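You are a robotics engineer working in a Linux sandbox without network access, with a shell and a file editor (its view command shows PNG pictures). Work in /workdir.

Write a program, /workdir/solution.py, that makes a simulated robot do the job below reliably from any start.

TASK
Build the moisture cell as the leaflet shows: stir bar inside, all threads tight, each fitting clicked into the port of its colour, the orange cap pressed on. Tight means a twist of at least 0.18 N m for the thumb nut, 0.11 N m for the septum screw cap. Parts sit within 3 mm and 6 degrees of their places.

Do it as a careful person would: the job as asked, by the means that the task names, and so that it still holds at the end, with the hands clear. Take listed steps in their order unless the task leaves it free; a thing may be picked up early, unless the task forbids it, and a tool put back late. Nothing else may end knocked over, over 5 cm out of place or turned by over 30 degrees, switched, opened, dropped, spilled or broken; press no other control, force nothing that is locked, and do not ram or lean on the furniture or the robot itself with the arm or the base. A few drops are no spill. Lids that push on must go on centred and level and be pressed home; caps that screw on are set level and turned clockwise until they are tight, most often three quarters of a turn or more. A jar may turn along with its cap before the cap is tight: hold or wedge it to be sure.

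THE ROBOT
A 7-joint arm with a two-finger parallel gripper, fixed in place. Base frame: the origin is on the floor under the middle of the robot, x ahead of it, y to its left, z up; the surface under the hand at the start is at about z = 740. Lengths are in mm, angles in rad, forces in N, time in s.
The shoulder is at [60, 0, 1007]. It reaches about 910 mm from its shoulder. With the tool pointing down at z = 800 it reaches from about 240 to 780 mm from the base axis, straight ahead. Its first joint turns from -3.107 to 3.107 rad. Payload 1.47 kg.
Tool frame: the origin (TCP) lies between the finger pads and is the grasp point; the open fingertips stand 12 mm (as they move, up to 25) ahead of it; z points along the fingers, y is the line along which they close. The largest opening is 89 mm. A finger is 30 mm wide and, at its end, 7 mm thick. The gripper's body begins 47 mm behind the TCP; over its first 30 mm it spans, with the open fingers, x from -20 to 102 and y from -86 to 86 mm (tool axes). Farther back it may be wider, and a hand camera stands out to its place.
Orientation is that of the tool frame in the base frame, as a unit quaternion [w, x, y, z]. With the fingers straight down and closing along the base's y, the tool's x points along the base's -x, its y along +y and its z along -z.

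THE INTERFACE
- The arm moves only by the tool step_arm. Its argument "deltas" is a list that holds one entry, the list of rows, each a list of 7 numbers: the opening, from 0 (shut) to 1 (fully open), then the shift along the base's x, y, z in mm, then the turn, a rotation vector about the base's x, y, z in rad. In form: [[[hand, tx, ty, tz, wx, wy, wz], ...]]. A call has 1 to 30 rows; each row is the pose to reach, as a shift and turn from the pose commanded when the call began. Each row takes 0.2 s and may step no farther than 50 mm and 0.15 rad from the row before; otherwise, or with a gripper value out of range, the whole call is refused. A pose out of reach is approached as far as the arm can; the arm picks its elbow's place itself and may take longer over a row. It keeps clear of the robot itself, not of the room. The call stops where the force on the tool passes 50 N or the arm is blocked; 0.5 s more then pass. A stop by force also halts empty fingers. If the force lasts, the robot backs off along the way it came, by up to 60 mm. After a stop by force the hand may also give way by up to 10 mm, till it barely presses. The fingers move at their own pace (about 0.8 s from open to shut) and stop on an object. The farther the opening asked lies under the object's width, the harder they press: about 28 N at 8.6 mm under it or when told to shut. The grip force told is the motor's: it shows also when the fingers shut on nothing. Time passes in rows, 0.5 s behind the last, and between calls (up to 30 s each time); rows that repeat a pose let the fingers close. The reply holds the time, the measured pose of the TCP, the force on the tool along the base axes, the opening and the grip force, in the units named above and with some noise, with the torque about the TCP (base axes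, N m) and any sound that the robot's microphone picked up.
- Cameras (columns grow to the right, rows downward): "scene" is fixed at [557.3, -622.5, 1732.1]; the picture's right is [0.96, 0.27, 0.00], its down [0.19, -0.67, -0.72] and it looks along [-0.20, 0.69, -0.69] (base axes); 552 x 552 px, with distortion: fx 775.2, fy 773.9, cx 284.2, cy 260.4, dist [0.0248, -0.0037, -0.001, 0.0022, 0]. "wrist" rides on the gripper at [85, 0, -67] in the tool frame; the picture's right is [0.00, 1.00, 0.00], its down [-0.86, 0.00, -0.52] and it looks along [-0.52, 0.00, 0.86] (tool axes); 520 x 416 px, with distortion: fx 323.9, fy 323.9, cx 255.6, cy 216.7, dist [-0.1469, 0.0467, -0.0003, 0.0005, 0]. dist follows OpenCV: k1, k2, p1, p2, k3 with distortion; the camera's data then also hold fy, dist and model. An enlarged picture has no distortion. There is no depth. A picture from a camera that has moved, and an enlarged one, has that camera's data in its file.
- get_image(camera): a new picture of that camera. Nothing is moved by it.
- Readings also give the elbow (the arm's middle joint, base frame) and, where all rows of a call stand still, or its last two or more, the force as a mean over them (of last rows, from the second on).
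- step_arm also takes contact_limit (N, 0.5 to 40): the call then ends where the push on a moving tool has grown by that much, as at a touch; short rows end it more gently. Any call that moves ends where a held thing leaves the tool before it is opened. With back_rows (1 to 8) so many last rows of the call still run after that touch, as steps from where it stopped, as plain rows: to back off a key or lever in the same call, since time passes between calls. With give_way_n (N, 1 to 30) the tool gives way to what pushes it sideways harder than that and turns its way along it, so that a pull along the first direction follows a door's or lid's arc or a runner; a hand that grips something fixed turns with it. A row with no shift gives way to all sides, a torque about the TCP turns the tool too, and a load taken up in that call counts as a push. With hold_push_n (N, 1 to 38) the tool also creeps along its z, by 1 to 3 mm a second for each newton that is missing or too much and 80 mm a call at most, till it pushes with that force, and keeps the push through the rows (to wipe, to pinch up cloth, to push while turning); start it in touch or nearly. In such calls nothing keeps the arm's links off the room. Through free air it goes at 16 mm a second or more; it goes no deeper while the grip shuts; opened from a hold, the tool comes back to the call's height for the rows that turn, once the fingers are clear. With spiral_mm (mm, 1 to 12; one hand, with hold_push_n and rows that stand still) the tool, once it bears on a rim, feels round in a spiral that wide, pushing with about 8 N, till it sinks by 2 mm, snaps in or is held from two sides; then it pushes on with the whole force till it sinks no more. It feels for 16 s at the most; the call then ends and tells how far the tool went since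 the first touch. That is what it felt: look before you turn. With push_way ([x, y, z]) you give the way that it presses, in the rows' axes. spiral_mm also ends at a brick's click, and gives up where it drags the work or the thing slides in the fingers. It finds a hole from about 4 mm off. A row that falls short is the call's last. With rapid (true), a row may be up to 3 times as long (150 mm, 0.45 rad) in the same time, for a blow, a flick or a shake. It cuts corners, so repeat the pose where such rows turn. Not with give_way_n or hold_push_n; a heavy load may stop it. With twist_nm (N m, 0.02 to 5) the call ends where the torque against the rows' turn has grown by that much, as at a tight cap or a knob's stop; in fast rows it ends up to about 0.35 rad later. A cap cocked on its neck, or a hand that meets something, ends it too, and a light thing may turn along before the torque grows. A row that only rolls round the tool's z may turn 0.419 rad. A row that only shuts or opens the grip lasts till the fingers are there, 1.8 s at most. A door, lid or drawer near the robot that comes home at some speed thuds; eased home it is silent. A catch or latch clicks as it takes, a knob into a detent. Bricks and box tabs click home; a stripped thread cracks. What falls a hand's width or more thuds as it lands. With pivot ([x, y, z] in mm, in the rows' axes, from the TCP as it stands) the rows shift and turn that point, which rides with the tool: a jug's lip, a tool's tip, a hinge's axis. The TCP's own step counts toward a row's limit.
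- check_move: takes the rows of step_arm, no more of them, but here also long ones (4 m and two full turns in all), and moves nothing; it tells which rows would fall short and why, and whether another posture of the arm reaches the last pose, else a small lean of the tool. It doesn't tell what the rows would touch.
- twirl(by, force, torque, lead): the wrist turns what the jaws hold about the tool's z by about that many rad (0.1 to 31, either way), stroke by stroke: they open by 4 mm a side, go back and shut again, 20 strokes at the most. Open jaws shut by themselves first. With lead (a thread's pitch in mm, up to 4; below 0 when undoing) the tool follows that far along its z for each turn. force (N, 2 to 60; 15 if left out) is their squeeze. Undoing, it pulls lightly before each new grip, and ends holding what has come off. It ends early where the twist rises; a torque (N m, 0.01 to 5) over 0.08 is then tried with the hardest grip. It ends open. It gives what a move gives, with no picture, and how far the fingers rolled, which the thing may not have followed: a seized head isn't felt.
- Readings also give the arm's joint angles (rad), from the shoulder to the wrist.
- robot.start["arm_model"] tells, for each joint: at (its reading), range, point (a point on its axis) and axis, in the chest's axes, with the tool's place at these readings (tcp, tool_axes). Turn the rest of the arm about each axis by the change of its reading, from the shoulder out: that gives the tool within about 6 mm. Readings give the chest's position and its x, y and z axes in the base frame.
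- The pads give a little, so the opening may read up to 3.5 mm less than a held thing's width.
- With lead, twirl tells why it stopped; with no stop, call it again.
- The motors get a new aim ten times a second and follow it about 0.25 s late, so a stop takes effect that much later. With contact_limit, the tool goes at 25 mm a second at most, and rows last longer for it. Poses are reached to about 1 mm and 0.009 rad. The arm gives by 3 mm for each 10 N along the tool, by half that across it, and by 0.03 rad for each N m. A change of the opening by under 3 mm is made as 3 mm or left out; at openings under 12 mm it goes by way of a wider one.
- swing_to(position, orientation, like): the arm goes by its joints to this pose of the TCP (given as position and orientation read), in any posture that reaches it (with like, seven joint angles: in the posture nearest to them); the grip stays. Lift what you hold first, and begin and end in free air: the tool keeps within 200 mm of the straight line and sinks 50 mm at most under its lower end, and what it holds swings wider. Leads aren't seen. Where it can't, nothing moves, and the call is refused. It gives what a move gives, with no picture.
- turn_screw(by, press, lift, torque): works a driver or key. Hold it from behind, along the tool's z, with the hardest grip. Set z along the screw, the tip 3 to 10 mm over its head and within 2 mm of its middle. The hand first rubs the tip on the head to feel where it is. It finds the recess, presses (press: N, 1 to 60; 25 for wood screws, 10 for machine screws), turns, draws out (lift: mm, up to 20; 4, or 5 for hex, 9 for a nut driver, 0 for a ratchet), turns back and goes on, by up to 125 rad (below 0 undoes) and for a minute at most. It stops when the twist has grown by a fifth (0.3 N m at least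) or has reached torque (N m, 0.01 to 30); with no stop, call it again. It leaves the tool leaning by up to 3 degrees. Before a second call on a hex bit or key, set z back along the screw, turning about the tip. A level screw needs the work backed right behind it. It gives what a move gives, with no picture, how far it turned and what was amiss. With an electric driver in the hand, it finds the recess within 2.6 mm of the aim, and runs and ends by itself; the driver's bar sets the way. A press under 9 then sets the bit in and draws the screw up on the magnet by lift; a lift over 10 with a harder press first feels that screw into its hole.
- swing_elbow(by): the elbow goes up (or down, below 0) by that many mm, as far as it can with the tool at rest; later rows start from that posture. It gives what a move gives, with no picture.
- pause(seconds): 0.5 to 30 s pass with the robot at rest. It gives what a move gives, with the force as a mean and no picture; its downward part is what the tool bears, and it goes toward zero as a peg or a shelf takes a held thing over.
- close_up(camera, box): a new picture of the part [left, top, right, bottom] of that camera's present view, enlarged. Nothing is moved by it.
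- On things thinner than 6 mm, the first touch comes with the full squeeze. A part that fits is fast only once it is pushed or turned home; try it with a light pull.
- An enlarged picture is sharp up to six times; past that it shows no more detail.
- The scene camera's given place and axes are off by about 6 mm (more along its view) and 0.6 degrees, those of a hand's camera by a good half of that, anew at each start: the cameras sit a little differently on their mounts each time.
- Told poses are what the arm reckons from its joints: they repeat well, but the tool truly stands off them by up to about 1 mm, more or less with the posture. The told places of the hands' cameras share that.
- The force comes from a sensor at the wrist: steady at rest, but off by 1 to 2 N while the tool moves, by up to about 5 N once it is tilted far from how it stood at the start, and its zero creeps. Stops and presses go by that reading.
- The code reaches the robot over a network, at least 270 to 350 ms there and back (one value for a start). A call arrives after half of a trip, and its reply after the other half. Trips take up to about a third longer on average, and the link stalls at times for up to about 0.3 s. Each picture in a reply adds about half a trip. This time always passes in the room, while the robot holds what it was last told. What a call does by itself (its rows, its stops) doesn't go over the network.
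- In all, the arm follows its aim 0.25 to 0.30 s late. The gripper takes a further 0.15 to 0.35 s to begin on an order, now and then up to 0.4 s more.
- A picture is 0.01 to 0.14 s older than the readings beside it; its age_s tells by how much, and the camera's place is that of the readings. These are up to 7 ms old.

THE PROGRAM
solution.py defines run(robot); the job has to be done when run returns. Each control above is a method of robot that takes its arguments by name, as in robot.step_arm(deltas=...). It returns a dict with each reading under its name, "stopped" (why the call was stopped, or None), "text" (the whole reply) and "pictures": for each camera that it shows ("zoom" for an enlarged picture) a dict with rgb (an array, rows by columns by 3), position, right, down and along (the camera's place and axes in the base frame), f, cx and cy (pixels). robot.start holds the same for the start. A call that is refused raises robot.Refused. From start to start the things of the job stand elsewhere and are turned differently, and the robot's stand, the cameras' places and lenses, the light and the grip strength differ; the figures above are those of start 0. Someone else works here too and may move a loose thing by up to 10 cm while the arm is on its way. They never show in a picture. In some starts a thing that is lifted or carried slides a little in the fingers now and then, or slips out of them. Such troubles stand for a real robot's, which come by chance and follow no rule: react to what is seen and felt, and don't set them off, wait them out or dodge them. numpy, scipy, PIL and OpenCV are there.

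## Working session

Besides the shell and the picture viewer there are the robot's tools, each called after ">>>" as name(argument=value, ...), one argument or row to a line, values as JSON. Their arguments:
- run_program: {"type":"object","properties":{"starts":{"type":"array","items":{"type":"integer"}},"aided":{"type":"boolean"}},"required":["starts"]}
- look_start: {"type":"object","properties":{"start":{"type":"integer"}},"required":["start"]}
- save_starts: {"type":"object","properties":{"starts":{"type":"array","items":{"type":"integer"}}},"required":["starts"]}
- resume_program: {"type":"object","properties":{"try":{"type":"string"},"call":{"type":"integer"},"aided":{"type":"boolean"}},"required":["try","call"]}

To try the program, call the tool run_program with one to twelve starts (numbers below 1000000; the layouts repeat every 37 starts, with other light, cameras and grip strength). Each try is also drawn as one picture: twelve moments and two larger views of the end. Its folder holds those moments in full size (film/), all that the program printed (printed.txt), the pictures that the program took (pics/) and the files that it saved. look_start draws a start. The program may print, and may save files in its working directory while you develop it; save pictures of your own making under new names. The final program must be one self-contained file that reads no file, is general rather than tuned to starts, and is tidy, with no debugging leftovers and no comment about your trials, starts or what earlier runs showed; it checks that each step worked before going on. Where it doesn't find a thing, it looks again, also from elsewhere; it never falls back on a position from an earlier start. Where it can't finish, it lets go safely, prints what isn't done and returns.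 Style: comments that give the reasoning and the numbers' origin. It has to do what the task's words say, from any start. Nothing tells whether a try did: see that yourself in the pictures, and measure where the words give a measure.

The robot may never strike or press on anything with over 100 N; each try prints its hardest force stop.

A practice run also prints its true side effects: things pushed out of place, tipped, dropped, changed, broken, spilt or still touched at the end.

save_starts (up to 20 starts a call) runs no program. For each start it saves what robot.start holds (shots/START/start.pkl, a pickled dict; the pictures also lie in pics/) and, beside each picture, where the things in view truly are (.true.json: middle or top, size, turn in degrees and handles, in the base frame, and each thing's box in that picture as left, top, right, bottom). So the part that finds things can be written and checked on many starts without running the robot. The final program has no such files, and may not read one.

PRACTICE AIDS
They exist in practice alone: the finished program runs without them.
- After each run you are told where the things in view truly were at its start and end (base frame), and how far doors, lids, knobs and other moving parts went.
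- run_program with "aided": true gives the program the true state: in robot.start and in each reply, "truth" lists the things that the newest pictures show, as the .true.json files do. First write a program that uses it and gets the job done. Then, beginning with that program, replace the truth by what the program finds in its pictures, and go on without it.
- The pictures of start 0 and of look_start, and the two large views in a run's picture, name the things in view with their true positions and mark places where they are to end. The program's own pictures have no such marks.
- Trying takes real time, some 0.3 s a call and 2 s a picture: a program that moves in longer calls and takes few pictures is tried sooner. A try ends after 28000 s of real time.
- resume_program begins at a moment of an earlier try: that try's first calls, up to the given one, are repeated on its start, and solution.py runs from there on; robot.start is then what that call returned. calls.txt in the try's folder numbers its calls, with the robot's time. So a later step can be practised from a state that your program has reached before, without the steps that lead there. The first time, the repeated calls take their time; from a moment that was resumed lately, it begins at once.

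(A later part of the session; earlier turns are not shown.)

```bash
cd /workdir; cat src/50_bench* src/60_finding*
```

```text
# ---------------------------------------------------------------- the bench and moving over it

BENCH_LEVEL = 740.0


@functools.cache
def husk(kind):
    """Points on the outside of a part, for keeping it clear of other things while it is carried."""
    return np.vstack([solid.edges(np.array([1e4, 0, 0]), 6)[0] for solid in kind.solids])


class Bench:
    """What is known to stand where."""

    def __init__(self, shoulder):
        self.level = BENCH_LEVEL
        self.base, self.leaflet = Thing(BASE), Thing(LEAFLET)
        self.stands = [Thing(kind) for kind in STANDS]
        self.parts = [Thing(kind) for kind in PARTS]
        self.column = Thing(Kind('robot', [Lathe([(-400, 100), (80, 100)])]), Pose(shoulder))

    def things(self):
        every = [self.base, self.leaflet, self.column, *self.stands, *self.parts]
        return [thing for thing in every if thing.pose is not None]

    def part(self, kind):
        return next(thing for thing in self.parts if thing.kind is kind)

    def gaps(self, points, need, skip=(), enough=40.0):
        """The gaps between balls (centres, radii) and all things but those to skip, up to `enough`."""
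        need = np.broadcast_to(need, points.shape[:-1]).ravel()
        cloud = points.reshape(-1, 3)
        gaps = np.full(len(cloud), float(enough))
        for thing in self.things():
            if thing in skip:
                continue
            reach = norm(thing.kind.hull.half) + need.max() + enough
            k = np.flatnonzero(np.abs(cloud[:, 0] - thing.middle[0]) < reach)
            k = k[np.abs(cloud[k, 1] - thing.middle[1]) < reach]
            if len(k):
                own = thing.pose.local(cloud[k])
                near = thing.kind.hull.distance(own) - need[k] < gaps[k]
                k, own = k[near], own[near]
            for solid in thing.kind.solids if len(k) else ():
                gaps[k] = np.minimum(gaps[k], solid.distance(own) - need[k])
        return gaps.reshape(points.shape[:-1])

    def room(self, points, need, skip=()):
        return float(self.gaps(points, need, skip).min())

    def shapes(self, skip=()):
        return [(thing.kind.solids, thing.pose) for thing in self.things() if thing not in skip]

    def screens(self, eye, point, radius, skip=()):
        """The things that may hide a ball from the eye."""
        line, need = np.linspace(point, eye, 40), np.linspace(radius, 0, 40) + 5
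        return [(thing.kind.solids, thing.pose) for thing in self.things() if thing not in skip
                and (thing.kind.hull.distance(thing.pose.local(line)) < need).any()]

    def resting(self, kind, rest, point, yaw):
        """The pose of a thing that rests on the bench with its middle over a point."""
        R = turn(UP * yaw) @ turn(EY * {'lying': math.pi / 2, 'inverted': math.pi}.get(rest, 0))
        height = {'lying': kind.radius, 'racked': RACK_TOP + kind.middle[2] - kind.grip[1] if kind.grip else 0}
        return Pose([*point[:2], self.level + height.get(rest, kind.middle[2])] - R @ kind.middle, R)


class Pilot:
    """Takes the hand, and what it carries, from place to place without touching anything."""

    def __init__(self, arm, bench):
        self.arm, self.bench, self.linkage = arm, bench, arm.linkage
        self.carried, self.seat = None, None  # the thing in the hand, and its pose in tool axes

    def gap(self, tool, q=None):
        """The least gap between the arm, with its load, and the bench or anything on it."""
        points, need = hand_points(round(self.arm.width))
        if self.carried:
            load = self.seat(husk(self.carried.kind))
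            points, need = np.vstack([points, load]), np.concatenate([need, np.zeros(len(load))])
        points = tool(points)
        gap = min(self.bench.room(points, need, (self.carried,)), np.min(points[:, 2] - need) - self.bench.level)
        return gap if q is None else min(gap, self.limb_gap(q))

    def limb_gap(self, q):
        points, need = self.linkage.limbs(q)
        return min(self.bench.room(points, need, (self.carried, self.bench.column)),
                   np.min(points[:, 2] - need) - self.bench.level)

    def clear_way(self, a, b, margin):
        """Whether the straight way between two postures keeps a margin (mm) all along."""
        # No point of the hand moves by more than these many mm for each radian of a joint.
        length = np.abs(b - a) @ [800, 800, 500, 600, 250, 280, 130]
        return all(self.gap(self.linkage.pose(q), q) >= margin
                   for q in np.linspace(a, b, math.ceil(length / 45) + 2))

    def raised(self, q, lift):
        """The posture with the tool lifted, and drawn in if it is far out; None if there is none."""
        tool = self.linkage.pose(q)
        inward = unit((self.linkage.shoulder - tool.p) * [1, 1, 0])
        postures, awkward = self.linkage.inverse([tool.shifted(UP * lift + inward * pull) for pull in (0, 50, 110)], q)
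        return next((posture for posture, cost in zip(postures, awkward) if cost < np.inf), None)

    def headroom(self, tool, margin):
        """How far the tool has to rise to have a margin all round."""
        return next((lift for lift in range(0, 200, 15) if self.gap(tool.shifted(UP * lift)) >= margin), 0)

    def travel(self, goal, posture=None):
        """Rises straight up till it is clear, swings over, and sinks straight down to the goal."""
        arm = self.arm
        if posture is None:
            (posture,), (awkward,) = self.linkage.inverse([goal])
            if awkward == np.inf:
                raise Trouble('a pose is out of reach')
        lift = self.headroom(arm.pose, 24)
        if lift and arm.shift(UP * lift):
            raise Trouble('the hand met something on its way up')
        drop = self.headroom(goal, 24)
        start, end = arm.posture, self.raised(posture, drop) if drop else posture
        for a, b in itertools.pairwise(self.route(start, posture if end is None else end)):
            # Short swings stay near the way that was checked.
            count = math.ceil(np.max(np.abs(b - a) / [0.9, 0.8, 1.0, 1.0, 1.5, 1.2, 3.2]))
            for q in np.linspace(a, b, count + 1)[1:]:
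                if arm.swing(q):
                    raise Trouble('the arm was stopped on its way')
        if norm(goal.p - arm.pose.p) > 2 and arm.move(goal):
            raise Trouble('the hand met something on its way down')

    def route(self, start, end):
        """Postures from start to end between which the arm can swing freely."""
        margin = min(20, *(self.gap(self.linkage.pose(q), q) - 3 for q in (start, end)))
        lifts = (0, 70, 140, 240)
        lifted = functools.cache(lambda k, lift: self.raised((start, end)[k], lift))
        for first, last in sorted(itertools.product(lifts, lifts), key=sum):
            stops = [start] + [lifted(k, lift) for k, lift in enumerate((first, last)) if lift] + [end]
            if all(q is not None for q in stops) and all(
                    self.clear_way(a, b, margin) for a, b in itertools.pairwise(stops)):
                return stops
        raise Trouble('no clear way was found')

    def go_to_any(self, poses):
        """Goes to the easiest of some tool poses, the earlier ones preferred; tells if one was reached."""
        postures, awkward = self.linkage.inverse(poses)
        for k in np.argsort(awkward + 0.4 * np.arange(len(poses))):
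            if awkward[k] < 5 and self.gap(poses[k], postures[k]) > 15:
                with contextlib.suppress(Trouble):
                    self.travel(poses[k], postures[k])
                    return True
        return False


# ---------------------------------------------------------------- finding things

LEVEL_MOVES = freedoms([EX, EY], [UP])


def peaks(image, size):
    """The pixels where spots about `size` across stand out from their surroundings, clearest first."""
    spots = cv2.GaussianBlur(image, (0, 0), size / 2.8) - 0.8 * cv2.GaussianBlur(image, (0, 0), size)
    rows, columns = np.nonzero((spots >= cv2.dilate(spots, np.ones((int(size * 0.7) | 1,) * 2))) & (spots > 0.015))
    return [np.array([columns[k], rows[k]], float) for k in np.argsort(-spots[rows, columns])[:60]]


def yaws_of(kind, rest):
    """Turns to try, so close that the ends of the thing are never over 3 mm off."""
    period, arm = (2 * math.pi, kind.height / 2) if rest == 'lying' else (kind.period, kind.radius)
    return np.linspace(0, period, max(1, math.ceil(period * arm / 6)), endpoint=False)


def calibrate(views, base):
    """The hand camera's true place on its mount, and the base's pose, from views of its ring and studs."""
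    mount_moves, base_moves = freedoms(np.eye(3), np.eye(3) / 10), freedoms(np.eye(3), [UP])
    apparent = []
    for view in views:
        view.camera = view.told
        # The told camera is off by up to 12 mm, so each view first finds the base for itself.
        guesses = [base.shifted(view.camera.axis * depth) for depth in (-8, 0, 8)]
        pose, _ = search(view, BASE_MARKS, None, guesses, 25, 0.8)
        apparent.append(fit([view], BASE_MARKS, pose, base_moves, (3, 2, 1, 0.6))[0])

    def unpack(x):
        return nudged(Pose(), mount_moves, x[:6], np.zeros(3)), nudged(base, base_moves, x[6:], base.p)

    x = np.zeros(10)
    for reach, softness in ((0.8, 30), (1.5, 0.6), (1.0, 0.6), (0.6, 0.6), (0.4, 0.6)):
        pairs = [match_edges(view, BASE_MARKS, pose, reach) for view, pose in zip(views, apparent)]

        def misfit(y):
            mount, pose = unpack(y)
            return np.concatenate([((view.project(pose(points), view.told * mount) - found) * normals).sum(1)
                                   / view.scale(base.p) for view, (points, found, normals, _) in zip(views, pairs)])

        weights = np.concatenate([pair[3] for pair in pairs])
        for soft in (softness, 0.6):
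            x = solve(misfit, x, weights, soft, np.full(10, 0.01))
        mount, pose = unpack(x)
        apparent = [pose] * len(views)
        for view in views:
            view.camera = view.told * mount
    return mount, pose, float(np.average(np.abs(misfit(x)) < 0.6, weights=weights + 0.1))


class Finder:
    """Finds things in wide pictures of the bench."""

    def __init__(self, bench):
        self.bench = bench
        self.area = None  # the outline of the bench top
        self.mistakes = []  # (kind, point) where a close look did not bear a find out

    def find_base(self, view):
        """The base shows as a blue ring, 68 mm across; the turn comes from its block and studs."""
        best, best_score, level = None, 0.3, self.bench.level
        blobs, count = ndimage.label(ndimage.binary_dilation(view.shade('blue') > 0.3))
        for rows, columns in ndimage.find_objects(blobs):
            point = view.at_height([(columns.start + columns.stop) / 2, (rows.start + rows.stop) / 2], level + 40)
            if 50 < (columns.stop - columns.start) / view.scale(point) < 100:
                poses = [upright([*point[:2], level], yaw) for yaw in np.radians(np.arange(0, 360, 5))]
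                pose, score = search(view, BASE.solids, None, poses, 8)
                if score > best_score:
                    best, best_score = fit([view], BASE.solids, pose, LEVEL_MOVES, (5, 3, 2))[0], score
        return best

    def find_leaflet(self, views):
        """The leaflet stands behind the base and faces it."""
        base = self.bench.base.pose
        view = min(views, key=lambda view: norm((view.eye - base.p)[:2]))
        pose = base * upright([0, 200, 0]) * LEAFLET_LEAN
        for radius, span in ((130, 0.5), (45, 0.15), (12, 0.04)):
            poses = [pose.turned(turn(UP * yaw), pose.p) for yaw in np.linspace(-span, span, 25)]
            pose, _ = search(view, LEAFLET_FACE, None, poses, radius, radius / 25)
        self.bench.leaflet.pose = fit(views, LEAFLET_FACE, pose, LEVEL_MOVES, (4, 2))[0] * LEAFLET_LEAN.inverse()

    def find_area(self, views):
        """Outlines the bench: the patches of plain ground that reach up to the base."""
        base = self.bench.base.pose
        cells = base(np.moveaxis(np.mgrid[-700:700:4, -400:400:4, 0:1], 0, -1)[:, :, 0])
        votes = np.zeros(cells.shape[:2])
        for view in views:
            pixels = view.project(cells)
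            u, v = np.moveaxis(np.clip(np.round(pixels), 0, view.size - 1).astype(int), -1, 0)
            _, saturation, brightness = np.moveaxis(view.hsv(1)[v, u], -1, 0)
            open_view = view.shows(pixels) & ~view.covered(view.fingers + self.bench.shapes(), 6)[v, u]
            votes += open_view * np.where((saturation < 0.1) & (np.abs(brightness - 1) < 0.22), 1, -1)
        patches, _ = ndimage.label(ndimage.binary_opening(votes > 0, iterations=3))
        beside_base = patches[np.linalg.norm(cells - base.p, axis=-1) < 220]
        top = np.isin(patches, beside_base[beside_base > 0])
        self.area = cv2.boxPoints(cv2.minAreaRect(cells[top][:, :2].astype(np.float32)))

    def inside(self, point):
        """How far (mm) a point lies inside the bench's edge."""
        return cv2.pointPolygonTest(self.area, tuple(map(float, point[:2])), True)

    def seeds(self, views, kind):
        """Places worth trying, as (view, point): unexplained spots of the kind's colour and size."""
        size = 2 * min(kind.hull.half[:2])
        z = self.bench.level + min(kind.height, 3 * size)
        found = []
        for view in views:
            image = np.maximum(view.slopes(1).max(0) - 0.15, 0)
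            if kind.skin:
                image = image * cv2.dilate(view.shade(kind.skin[0][0]), np.ones((3, 3)))
            image = image * ~view.covered(view.fingers + self.bench.shapes(self.holders(kind)), 2.5)
            scale = view.scale(view.at_height(view.centre, z))
            points = [view.at_height(pixel, z) for pixel in peaks(image, min(size, 16 if kind is LID else 99) * scale)]
            found += [(view, point) for point in points if self.inside(point) > 0][:6 if kind.period else 12]
        return found

    def holders(self, kind):
        """The things that may take up the same place: the rack and what stands in it."""
        rack = self.bench.stands[0]
        if kind is rack.kind:
            return [part for part in self.bench.parts if 'racked' in part.kind.rests]
        return [rack] if 'racked' in kind.rests else []

    def find(self, thing, views, rests):
        """Looks for a thing in some views, and sets its pose if it is there."""
        kind, size = thing.kind, norm(thing.kind.hull.half)

        def screen(point):
            for view in views:
                view.screens = self.bench.screens(view.eye, point, size)

        rough = []
        for view, point in self.seeds(views, kind):
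            screen(point)
            poses = [self.bench.resting(kind, rest, point, self.bench.base.pose.yaw + yaw)
                     for rest in rests for yaw in yaws_of(kind, rest)]
            rough.append(search(view, kind.solids, kind.skin, poses, 6 + 0.55 * size, size / 30))
        best, best_score = None, 0.0
        for pose, _ in sorted(rough, key=lambda found: -found[1])[:6]:
            screen(pose(kind.middle))
            pose, _ = fit(views, kind.solids, pose, LEVEL_MOVES, (3, 2, 1.5))
            score = evidence(views, kind.solids, kind.skin, pose)
            if score > best_score and self.plausible(kind, pose):
                best, best_score = pose, score
        # Clear glass, and parts that stand half hidden in the rack, show fewer of their edges.
        thing.pose = best if best_score > (0.25 if kind is GLASS or 'racked' in rests else 0.35) else None
        note('find', kind.name, best_score)

    def plausible(self, kind, pose):
        """Whether a thing could be there: on the bench, in no other thing, and not shown wrong before."""
        middle, skip = pose(kind.middle), self.holders(kind)
        return (self.inside(middle) > -12 and self.bench.room(pose(husk(kind)), 0, skip) > -2.5
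                and self.bench.room(middle[None], 0, skip) > 2.5
                and not any(other is kind and norm(point - middle) < 12 for other, point in self.mistakes))
```

```bash
cd /workdir; cat src/70_grasps* src/80_eyes*
```

```text
# ---------------------------------------------------------------- choosing a grasp

SPINS = np.arange(24) * math.pi / 12
RING_WALL = 40.7  # a flat pad bridges 3 mm of the ring's inside, so the jaws' middle lies on this radius


def lies(pose):
    return abs(pose.axis[2]) < 0.7


def spun(kind, pose):
    """Poses that can't be told from this one; a lying part's have their y level, for the jaws to close along."""
    if kind.period:
        return [pose]
    if not lies(pose):
        return [pose * upright((0, 0, 0), spin) for spin in SPINS]
    level = unit(np.cross(UP, pose.axis))
    poses = [Pose(pose.p, np.column_stack([np.cross(y, pose.axis), y, pose.axis])) for y in (level, -level)]
    return poses + [p * Pose(2 * kind.middle, turn(EY * math.pi)) for p in poses if kind in (BAR, SIEVE)]


class Hold:
    """A way to take a part: the tool's pose in the part's frame, and the width between the pads."""

    def __init__(self, tool, width, cost):
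        self.tool, self.width, self.cost = tool, width, cost

    @property
    def coaxial(self):
        return self.tool.axis[2] < -0.999 and norm(self.tool.p[:2]) < 0.5


def pinches(kind, ends):
    """Holds across a part's axis that suit the poses at both ends of a move, the best first.

    Each is given by the tool's tilt against that axis and by the place of the fingertips' middle."""
    width, low, high = kind.grip
    stretch = np.outer(np.arange(low + 0.5, high), UP)
    tips = np.array([(side, 0, h) for side in range(-15, 16) for h in np.arange(low - 12, high + 12)], float)
    holds = []
    for tilt in np.arange(-16, 16) * math.pi / 16:
        R = tool_down((0, 0, 0), 0, tilt).R
        fits, cost = np.ones(len(tips), bool), 0.0
        for pose in ends:
            down = EX * np.sign(tilt) if lies(pose) else -UP * np.sign(pose.axis[2])
            # The lower corner of the fingertips stays 1.2 mm off the bench, or off what the part goes into.
            floor = kind.radius if lies(pose) else -low if down[2] < 0 else kind.height
            lean = angle_between(R[:, 2], down) if down.any() else math.pi
            fits &= (tips @ down + 14 * abs(R[:, 0] @ down) <= floor - 1.2) & (lean < (1.2 if pose is ends[0] else 1.6))
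            cost += 0.8 * lean ** 2 + 0.5 * (lean > 0.1)
        across, _, ahead = np.moveaxis((stretch - tips[fits, None]) @ R, -1, 0)
        # The pads' flat is 26 wide and 36 long; the longer their line of touch, the surer the hold.
        touch = (np.abs(across) < 13) & (ahead < 0) & (ahead > -36)
        length = np.maximum(touch.sum(1), 0.1)
        cost = cost + 14 / length + 0.07 * np.abs((across * touch).sum(1) / length) + 0.01 * (ahead < -25).sum(1)
        taken = set()
        for tip, price in sorted(zip(tips[fits][length >= 4], cost[length >= 4]), key=lambda pair: pair[1]):
            cell = round(tip[0] / 5), (tip[2] - low) // 5
            if cell not in taken:
                taken.add(cell)
                holds.append(Hold(Pose(tip - R[:, 2] * tips_ahead(width), R), width, price))
    if kind is RING:
        holds = [Hold(hold.tool.shifted(EY * y), width, hold.cost) for hold in holds for y in (RING_WALL, -RING_WALL)
                 if abs(hold.tool(UP * tips_ahead(width))[0]) < 9]
    if kind is LID:
        holds = [Hold(upright((0, 0, 0), spin) * hold.tool, width, hold.cost) for hold in holds for spin in SPINS]
    return sorted(holds, key=lambda hold: hold.cost)


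def end_holds(kind):
    """Holds on the two ends of a part that lies where the fingers don't fit beside it."""
    width, holds = 2 * kind.hull.half[2], []
    for way, lean, side, rise in itertools.product((1, -1), (0, 0.25, -0.25), (0, 5, -5, 10, -10), (1.2, 4.2)):
        R = np.column_stack([way * EY, way * UP, EX]) @ turn(EY * lean)
        tip = np.array([kind.radius - rise - 14 * abs(math.sin(lean)), side, kind.middle[2]])
        depth = (tip - kind.middle) @ R[:, 2]
        if width < FULL_OPEN - 10 and depth > 2.5:
            holds.append(Hold(Pose(tip - R[:, 2] * tips_ahead(width), R), width, 2 + 0.08 * abs(side) + 8 / depth))
    return holds


class Approach:
    """The hand at one end of a move: the part's pose as it is spun for that, the posture and the opening."""

    def __init__(self, pose=None, posture=None, opening=0.0, cost=math.inf):
        self.pose, self.posture, self.opening, self.cost = pose, posture, opening, cost


class Site:
    """One end of a move: a part's pose, the things that the hand may come near there, and the gaps
    beside each pad that are tried, the widest first."""

    def __init__(self, pilot, kind, pose, skip, spares):
        self.pilot, self.pose, self.poses, self.skip, self.spares = pilot, pose, spun(kind, pose), skip, spares
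        self.reached = {}
        self.caution = 1.0  # the share of its usual margins that the hand keeps

    def postures(self, hold):
        """Postures and their awkwardness for each spin; holds with one tilt differ too little to matter."""
        key = hold.tool.R.round(2).tobytes(), round(hold.tool.p[1] / 30)
        if key not in self.reached:
            self.reached[key] = self.pilot.linkage.inverse([pose * hold.tool for pose in self.poses])
        return self.reached[key]

    def tightness(self, tools, opening):
        """The price of coming straight down to each tool pose: infinite where the hand would touch."""
        bench, (points, need) = self.pilot.bench, hand_points(round(opening))
        points, need = np.array([tool(points) for tool in tools]), need * self.caution
        gap = np.where((points[..., 2] - need).min(1) > bench.level - 0.5, 5.0, -1.0)
        for lift in (0, 4, 20, 45):
            free = gap > 0
            if free.any():
                found = bench.gaps(points[free] + UP * lift, need, self.skip, 5).min(1)
                # What lies just under the fingertips does no harm, so only a touch counts at the very end.
                gap[free] = np.minimum(gap[free], found if lift else np.where(found > 0, 5, -1))
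        return np.where(gap > 0, 0.12 * (5 - gap) ** 2, np.inf)

    def approach(self, hold, budget=12.0):
        """The cheapest approach with a hold; its cost is infinite if none is within the budget."""
        tools, (postures, awkward) = [pose * hold.tool for pose in self.poses], self.postures(hold)
        best = Approach()
        for spare in self.spares:
            opening, costs = min(hold.width + 2 * spare, FULL_OPEN), awkward + 0.2 * (self.spares[0] - spare)
            worth = np.flatnonzero(costs < min(budget, best.cost - 0.1))
            if len(worth):
                costs[worth] += self.tightness([tools[k] for k in worth], opening)
            for k in sorted(worth[costs[worth] < min(budget, best.cost)], key=costs.__getitem__):
                (posture,), (exact,) = self.pilot.linkage.inverse([tools[k]], postures[k])
                if exact < awkward[k] + 1.5 and self.pilot.limb_gap(posture) > 0:
                    best = Approach(self.poses[k], posture, opening, costs[k])
                    break
        return best


def source(pilot, thing):
    return Site(pilot, thing.kind, thing.pose, (thing,), (7, 5, 3.5))


def destination(pilot, thing, goal, hosts=()):
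    return Site(pilot, thing.kind, goal, (thing, *hosts), (5, 3.2))


def best_hold(holds, start, end, budget=12.0):
    """The cheapest of some holds that works at both sites, with the approach at the first; or None."""
    best = None
    for hold in holds:
        if hold.cost > budget:
            break
        if hold.cost + start.postures(hold)[1].min() + end.postures(hold)[1].min() < budget:
            cost = hold.cost + end.approach(hold, budget - hold.cost).cost
            taking = start.approach(hold, budget - cost) if cost < budget else Approach()
            if taking.pose:
                best, budget = (hold, taking), cost + taking.cost - 0.25  # only a clear gain is worth more search
    return best


def holds_for(kind, pose, goal):
    """The holds with which a part may be built in: threads are turned about the tool's axis, and the soft ring
    keeps its shape only between upright pads."""
    holds = pinches(kind, (pose, goal))
    if kind in (NUT, SCREW_CAP):
        return [hold for hold in holds if hold.coaxial]
    return [hold for hold in holds if kind is not RING or hold.tool.axis[2] < -0.999]


def free_spots(pilot, finder, thing):
    """Points on the bench in easy reach that have much room round them, the best first."""
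    bench, shoulder = pilot.bench, pilot.linkage.shoulder * [1, 1, 0]
    points = np.array([shoulder + heading(a) * r + UP * (bench.level + 10)
                       for r in range(380, 661, 20) for a in np.arange(0, 2 * math.pi, 20 / r)])
    points = points[[finder.inside(point) > thing.kind.radius + 50 for point in points]]
    room = bench.gaps(points, 0, (thing,), 130)
    merit = room - 0.05 * np.linalg.norm(points - thing.middle, axis=1) - 0.1 * np.abs(
        np.linalg.norm((points - shoulder)[:, :2], axis=1) - 500)
    spots = []
    for k in np.argsort(-merit):
        if room[k] > norm(thing.kind.hull.half[:2]) + 25 and all(norm(points[k] - spot) > 110 for spot in spots):
            spots.append(points[k])
    return spots[:4]


def ways_out(pilot, thing, rest, caution):
    """Holds, each with its approach, by which a part can be lifted and put down to rest so; the best first."""
    kind, start = thing.kind, source(pilot, thing)
    start.caution = caution
    holds = pinches(kind, (thing.pose, pilot.bench.resting(kind, rest, (0, 0), 0)))
    if rest == 'lying' and lies(thing.pose):
        holds += end_holds(kind)
    ways, budget = [], 14.0
    for hold in sorted(holds, key=lambda hold: hold.cost):
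        taking = start.approach(hold, budget - hold.cost) if hold.cost < budget else Approach()
        if taking.pose:
            ways.append((hold, taking))
            budget = min(budget, hold.cost + taking.cost + 1.5)
    return sorted(ways, key=lambda way: way[0].cost + way[1].cost)


def parking_rests(thing):
    """How a part may be put down. One that is upside down has to be laid on its side first."""
    if not lies(thing.pose):
        return ('upright',) if thing.pose.axis[2] > 0 else ('lying',)
    return ('upright', 'lying') if thing.kind in (NUT, SCREW_CAP) else ('lying',)


def parking(pilot, finder, thing):
    """The approach to a pose on the open bench from which a part is easy to take, with the hold and the
    approach that lift it from where it is; or None."""
    for caution, rest in itertools.product((1.0, 0.4), parking_rests(thing)):
        ways = ways_out(pilot, thing, rest, caution)[:8]
        for spot in free_spots(pilot, finder, thing) if ways else ():
            # A lying part is easiest to stand up when its lower end points away from the robot.
            inward = bearing(pilot.linkage.shoulder - spot)
            for yaw in inward + np.array([0, 0.7, -0.7, 1.4, -1.4]) if rest == 'lying' else [thing.pose.yaw]:
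                pose = pilot.bench.resting(thing.kind, rest, spot, yaw)
                end = destination(pilot, thing, pose)
                for hold, taking in ways:
                    if (placing := end.approach(hold, 2.5)).pose:
                        return placing, hold, taking
    return None


# ---------------------------------------------------------------- looking

SHIFTS = freedoms(np.eye(3))
LEVEL_SHIFTS = freedoms([EX, EY])


class Eyes:
    """Takes the hand camera round, and keeps the bench's record true."""

    def __init__(self, pilot):
        self.pilot, self.arm, self.bench = pilot, pilot.arm, pilot.bench
        self.finder = Finder(self.bench)
        self.bench_colour = None
        self.lost = {}  # for each part whose place is unknown, the point where it was last

    def wide_view(self, point, yaws, distance=450):
        """The bench round a point, with wide open fingers; None if no such view is in reach."""
        self.arm.grip(FULL_OPEN)
        # With a pitch of 0.54 the camera looks straight down.
        poses = [self.arm.viewpoint(point, distance, yaw, pitch) for yaw in yaws for pitch in (0.54, 0.35, 0.7, 0.15)]
        return self.arm.look() if self.pilot.go_to_any(poses) else None

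    def wide_views(self, stations, aside=0.0):
        """Views of places given in the base's frame, taken from the nearer end of the row on."""
        base = self.bench.base.pose
        points = [base([x, y, 0]) for x, y in stations]
        if norm(points[-1] - self.arm.pose.p) < norm(points[0] - self.arm.pose.p):
            points.reverse()
        views = [self.wide_view(point, [base.yaw + math.pi / 2 + aside]) for point in points]
        return [view for view in views if view]

    def first_glances(self):
        yield View(self.arm.robot.start['pictures']['scene'])
        shoulder = self.arm.linkage.shoulder * [1, 1, 0] + UP * self.bench.level
        for way in bearing(self.arm.pose.p - shoulder) + np.array([0, 0.7, -0.7, -1.4, -2.1]):
            if view := self.wide_view(shoulder + heading(way) * 480, [way], 480):
                yield view
                yield View(self.arm.call('get_image', camera='scene')['pictures']['scene'])

    def get_bearings(self):
        """Finds the base and the leaflet, calibrates the hand camera on the base, and finds all else."""
        arm, bench = self.arm, self.bench
        bench.base.pose = next(filter(None, map(self.finder.find_base, self.first_glances())), None)
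        if bench.base.pose is None:
            raise Trouble('the base was not found')
        # The fingers hide all but the middle 240 mm of the near side, so the stations are 220 apart.
        views = self.wide_views([(x, -35) for x in (-330, -110, 110, 330)])
        if len(views) < 2:
            raise Trouble('the bench could not be surveyed')
        base = bench.base.pose
        nearest = min(views, key=lambda view: norm(view.eye - base.p))
        guesses = [base.turned(turn(UP * yaw), base.p) for yaw in (-0.04, 0, 0.04)]
        base = fit([nearest], BASE.solids, search(nearest, BASE.solids, None, guesses, 35)[0], LEVEL_MOVES, (4, 2))[0]
        bench.base.pose = base
        self.finder.find_leaflet(views)
        arm.mount, bench.base.pose, agreement = calibrate(views + self.views_round_base(), base)
        if agreement < 0.5:
            raise Trouble('the hand camera could not be calibrated')
        bench.level = bench.base.pose.p[2] - BASE_SINK
        self.finder.find_leaflet(views)
        for view in views:
            view.balance(bench.shapes())
        self.bench_colour = np.median([np.median(view.bench_colour.reshape(-1, 3), axis=0) for view in views], axis=0)
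        self.finder.find_area(views)
        things = bench.parts[:10] + bench.stands + bench.parts[10:]
        self.identify(things, views, 1)
        self.search_bench(things, views)

    def views_round_base(self):
        """Close views of the base's ring and studs from all sides, upright and leaning."""
        arm, base = self.arm, self.bench.base.pose
        marks = base(np.vstack([solid.corners() for solid in BASE_MARKS]))
        outward = bearing(base.p - arm.linkage.shoulder)
        return [arm.look(marks, 15) for aside, pitch in ((-2.4, 0.1), (-1.4, 0.8), (0, 0.1), (1.4, 0.8), (2.4, 0.1))
                if self.pilot.go_to_any([arm.viewpoint(base([0, 10, 75]), distance, outward + aside, pitch)
                                         for distance in (215, 250, 290)])]

    def identify(self, things, views, ways=3):
        """Looks in some views for those of the things that are missing, resting in up to so many ways."""
        for thing in things:
            if thing.pose is None:
                self.finder.find(thing, views, thing.kind.rests[:max(ways, 2 * (thing.kind is SIEVE))])

    def search_bench(self, things, views=()):
        """Goes over the bench from other sides till none of the things is missing."""
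        views = list(views)
        for stations, aside in (([(x, -110) for x in (-400, -200, 0, 200, 400)], 0.0),
                                ([(x, 110) for x in (-330, -110, 110, 330)], 0.5),
                                ([(x, 0) for x in (-420, -210, 0, 210, 420)], -0.7)):
            if all(thing.pose for thing in things):
                return
            fresh = self.wide_views(stations, aside)
            for view in fresh:
                view.balance(self.bench.shapes())
            views = views[-4:] + fresh
            self.identify(things, views)

    def find_again(self, thing):
        """Looks for a thing that isn't where it was: first round that place, then all over the bench."""
        point, thing.pose = thing.middle if thing.pose else self.lost.pop(thing, None), None
        if point is not None:
            point = point * [1, 1, 0] + UP * self.bench.level
            outward = bearing(point - self.arm.linkage.shoulder)
            if view := self.wide_view(point, outward + np.array([0, 0.8, -0.8]), 380):
                view.balance(self.bench.shapes())
                self.identify([thing], [view])
        self.search_bench([thing])
        if thing.pose is None:
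            raise Trouble(f'the {thing.kind.name} was not found')

    def close_up(self, points, border, skip):
        """An enlarged picture of some points, with all things but those to skip as screens."""
        view = self.arm.look(points, border)
        view.bench_colour = self.bench_colour
        middle = np.mean(points, axis=0)
        view.screens = self.bench.screens(view.eye, middle, np.linalg.norm(points - middle, axis=1).max(), skip)
        return view

    def inspect(self, thing):
        """Measures a loose part from close by; gives its pose, or None if it isn't within 12 mm."""
        kind, pose = thing.kind, thing.pose
        view = self.close_up(pose(husk(kind)), 18, (thing,))
        view.balance(self.bench.shapes())
        turns = lies(pose) or kind.period
        guesses = [pose.turned(turn(UP * yaw), thing.middle) for yaw in (np.linspace(-0.24, 0.24, 9) if turns else [0])]
        pose, _ = search(view, kind.solids, kind.skin, guesses, 12, 0.35)
        pose, share = fit([view], kind.solids, pose, LEVEL_MOVES if turns else LEVEL_SHIFTS)
        score = evidence([view], kind.solids, kind.skin, pose, 0.8)
        note('inspect', kind.name, pose.p - thing.pose.p, share, score, show=(view, kind.solids, pose))
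        return pose if score > 0.2 else None

    def sight(self, host, view):
        """How far from its recorded place a fixed thing appears: the arm's own error differs from posture
        to posture, by about 0.5 mm. Nought if the picture doesn't tell."""
        solids = BASE_MARKS if host.kind is BASE else host.kind.solids
        found, _ = search(view, solids, None, [host.pose], 2.0, 0.3)
        found, share = fit([view], solids, found, SHIFTS, (1.0, 0.6, 0.4, 0.3), (1, 1, 10))
        drift = (found.p - host.pose.p) * [1, 1, 0]
        note('sight', host.kind.name, found.p - host.pose.p, share, show=(view, solids, found))
        return drift if share > 0.45 and norm(drift) < 2.5 else np.zeros(3)

    def in_hand(self, view):
        """The carried part's pose in tool axes as a picture shows it, and how well its edges fit.

        The pads keep it in their middle plane, so it can slide and swing in that but hardly otherwise."""
        kind, tool = self.pilot.carried.kind, view.tool
        x, y, z = tool.R.T
        pose, moves = tool * self.pilot.seat, freedoms([x, y, z], [x, y, z])
        firm = 0.3 if kind in (LID, RING) else 20
        fits = []
        for slide, swing in itertools.product((0, 3, 7), (0, 0.1, -0.1)):
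            guess = pose.turned(turn(y * swing), tool(UP * 15)).shifted(-UP * slide)
            found, share = fit([view], kind.solids, guess, moves, (2, 1.2, 0.7, 0.4, 0.3), (0.3, 1, 0.3, firm, 0.3, firm))
            fits.append((share - 0.008 * slide - 0.2 * abs(swing), found))
        share, pose = max(fits, key=lambda pair: pair[0])
        note('in hand', (tool.inverse() * pose).p - self.pilot.seat.p,
             rotvec_of((tool.inverse() * pose).R @ self.pilot.seat.R.T), share, show=(view, kind.solids, pose))
        return tool.inverse() * pose, share

    def stations_round(self, thing, pose):
        """Goes to look at a part on the cell from three sides, beginning where it is if the view is good."""
        arm, middle, points = self.arm, pose(thing.kind.middle), pose(husk(thing.kind))
        camera, used = arm.camera_at(arm.pose), []
        if arm.pose.axis[2] < -0.85 and norm(camera.p - middle) < 260 and angle_between(camera.axis, middle - camera.p) < 0.5:
            used.append(bearing(camera.p - middle))
            yield

        def covered(tool):
            eye = arm.camera_at(tool).p
            return np.mean(np.any([hidden(place.local(points), place.local(eye), solids)
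                                   for solids, place in self.bench.shapes((thing,))], axis=0))

        for _ in range(3 - len(used)):
            yaws = [yaw for yaw in SPINS[::2] if all(abs(wrap(yaw - other)) > 0.7 for other in used)]
            if self.pilot.go_to_any(sorted((arm.viewpoint(middle, 215, yaw, -0.15) for yaw in yaws), key=covered)):
                used.append(arm.pose.yaw)
                yield

    def on_cell(self, thing, goal, host):
        """The pose in which a part stands at or over its place, from where the hand is; None if it isn't seen."""
        kind = thing.kind
        view = self.close_up(goal(husk(kind)), 20, (thing, host))
        view.screens.append((kind.solids, goal))
        goal = goal.shifted(self.sight(host, view))
        view.screens = self.bench.screens(view.eye, goal(kind.middle), norm(kind.hull.half) + 15, (thing,))
        # One picture hardly tells height from distance, but the small parts have next to no sideways play.
        sideways = 1 if kind in (GLASS, RING, LID) else 30
        poses = [fit([view], kind.solids, goal.shifted(UP * height), SHIFTS, (1.5, 0.8, 0.4, 0.3),
                     (sideways, sideways, 0.01))[0] for height in (0, 3, 6, 9, 13)]
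        # Through the screw cap's hole the septum shows.
        skin = [np.char.replace(kind.skin[0], 'black', 'red'), kind.skin[1]] if kind is SCREW_CAP else kind.skin
        # Much of a part is hidden once it is built in, so what is in sight has to do.
        scores = [score * min(1, share / 0.2)
                  for _, score, share in (sweep(view, kind.solids, skin, pose, 0.4, 0.2) for pose in poses)]
        pose = poses[int(np.argmax(scores))]
        note('on cell', kind.name, pose.p - goal.p, np.array(scores), show=(view, kind.solids, pose))
        return pose if max(scores) > 0.2 else None

    def bar_in_glass(self, glass):
        """Looks straight down into the glass; gives the pose of the stir bar on its floor, or None."""
        arm, floor = self.arm, glass.pose(UP * (GLASS_FLOOR + BAR.radius))
        for yaw in arm.pose.yaw + np.array([0, 1.6, -1.6]):
            if self.pilot.go_to_any([arm.viewpoint(floor, 250, yaw + aside, 0.54) for aside in (0, 0.5, -0.5, 1, -1)]):
                view = self.close_up(floor[None], 32, (glass,))
                view.screens = []
                poses = [upright(floor, spin) * Pose(-EX * BAR.middle[2], turn(EY * math.pi / 2)) for spin in SPINS[:12]]
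                pose, _ = search(view, BAR.solids, None, poses, 18)
                pose, share = fit([view], BAR.solids, pose, LEVEL_MOVES)
                note('bar', pose(BAR.middle) - floor, share, evidence([view], BAR.solids, None, pose, 0.4),
                     show=(view, BAR.solids, pose))
                if share > 0.5:
                    return pose
        return None
```

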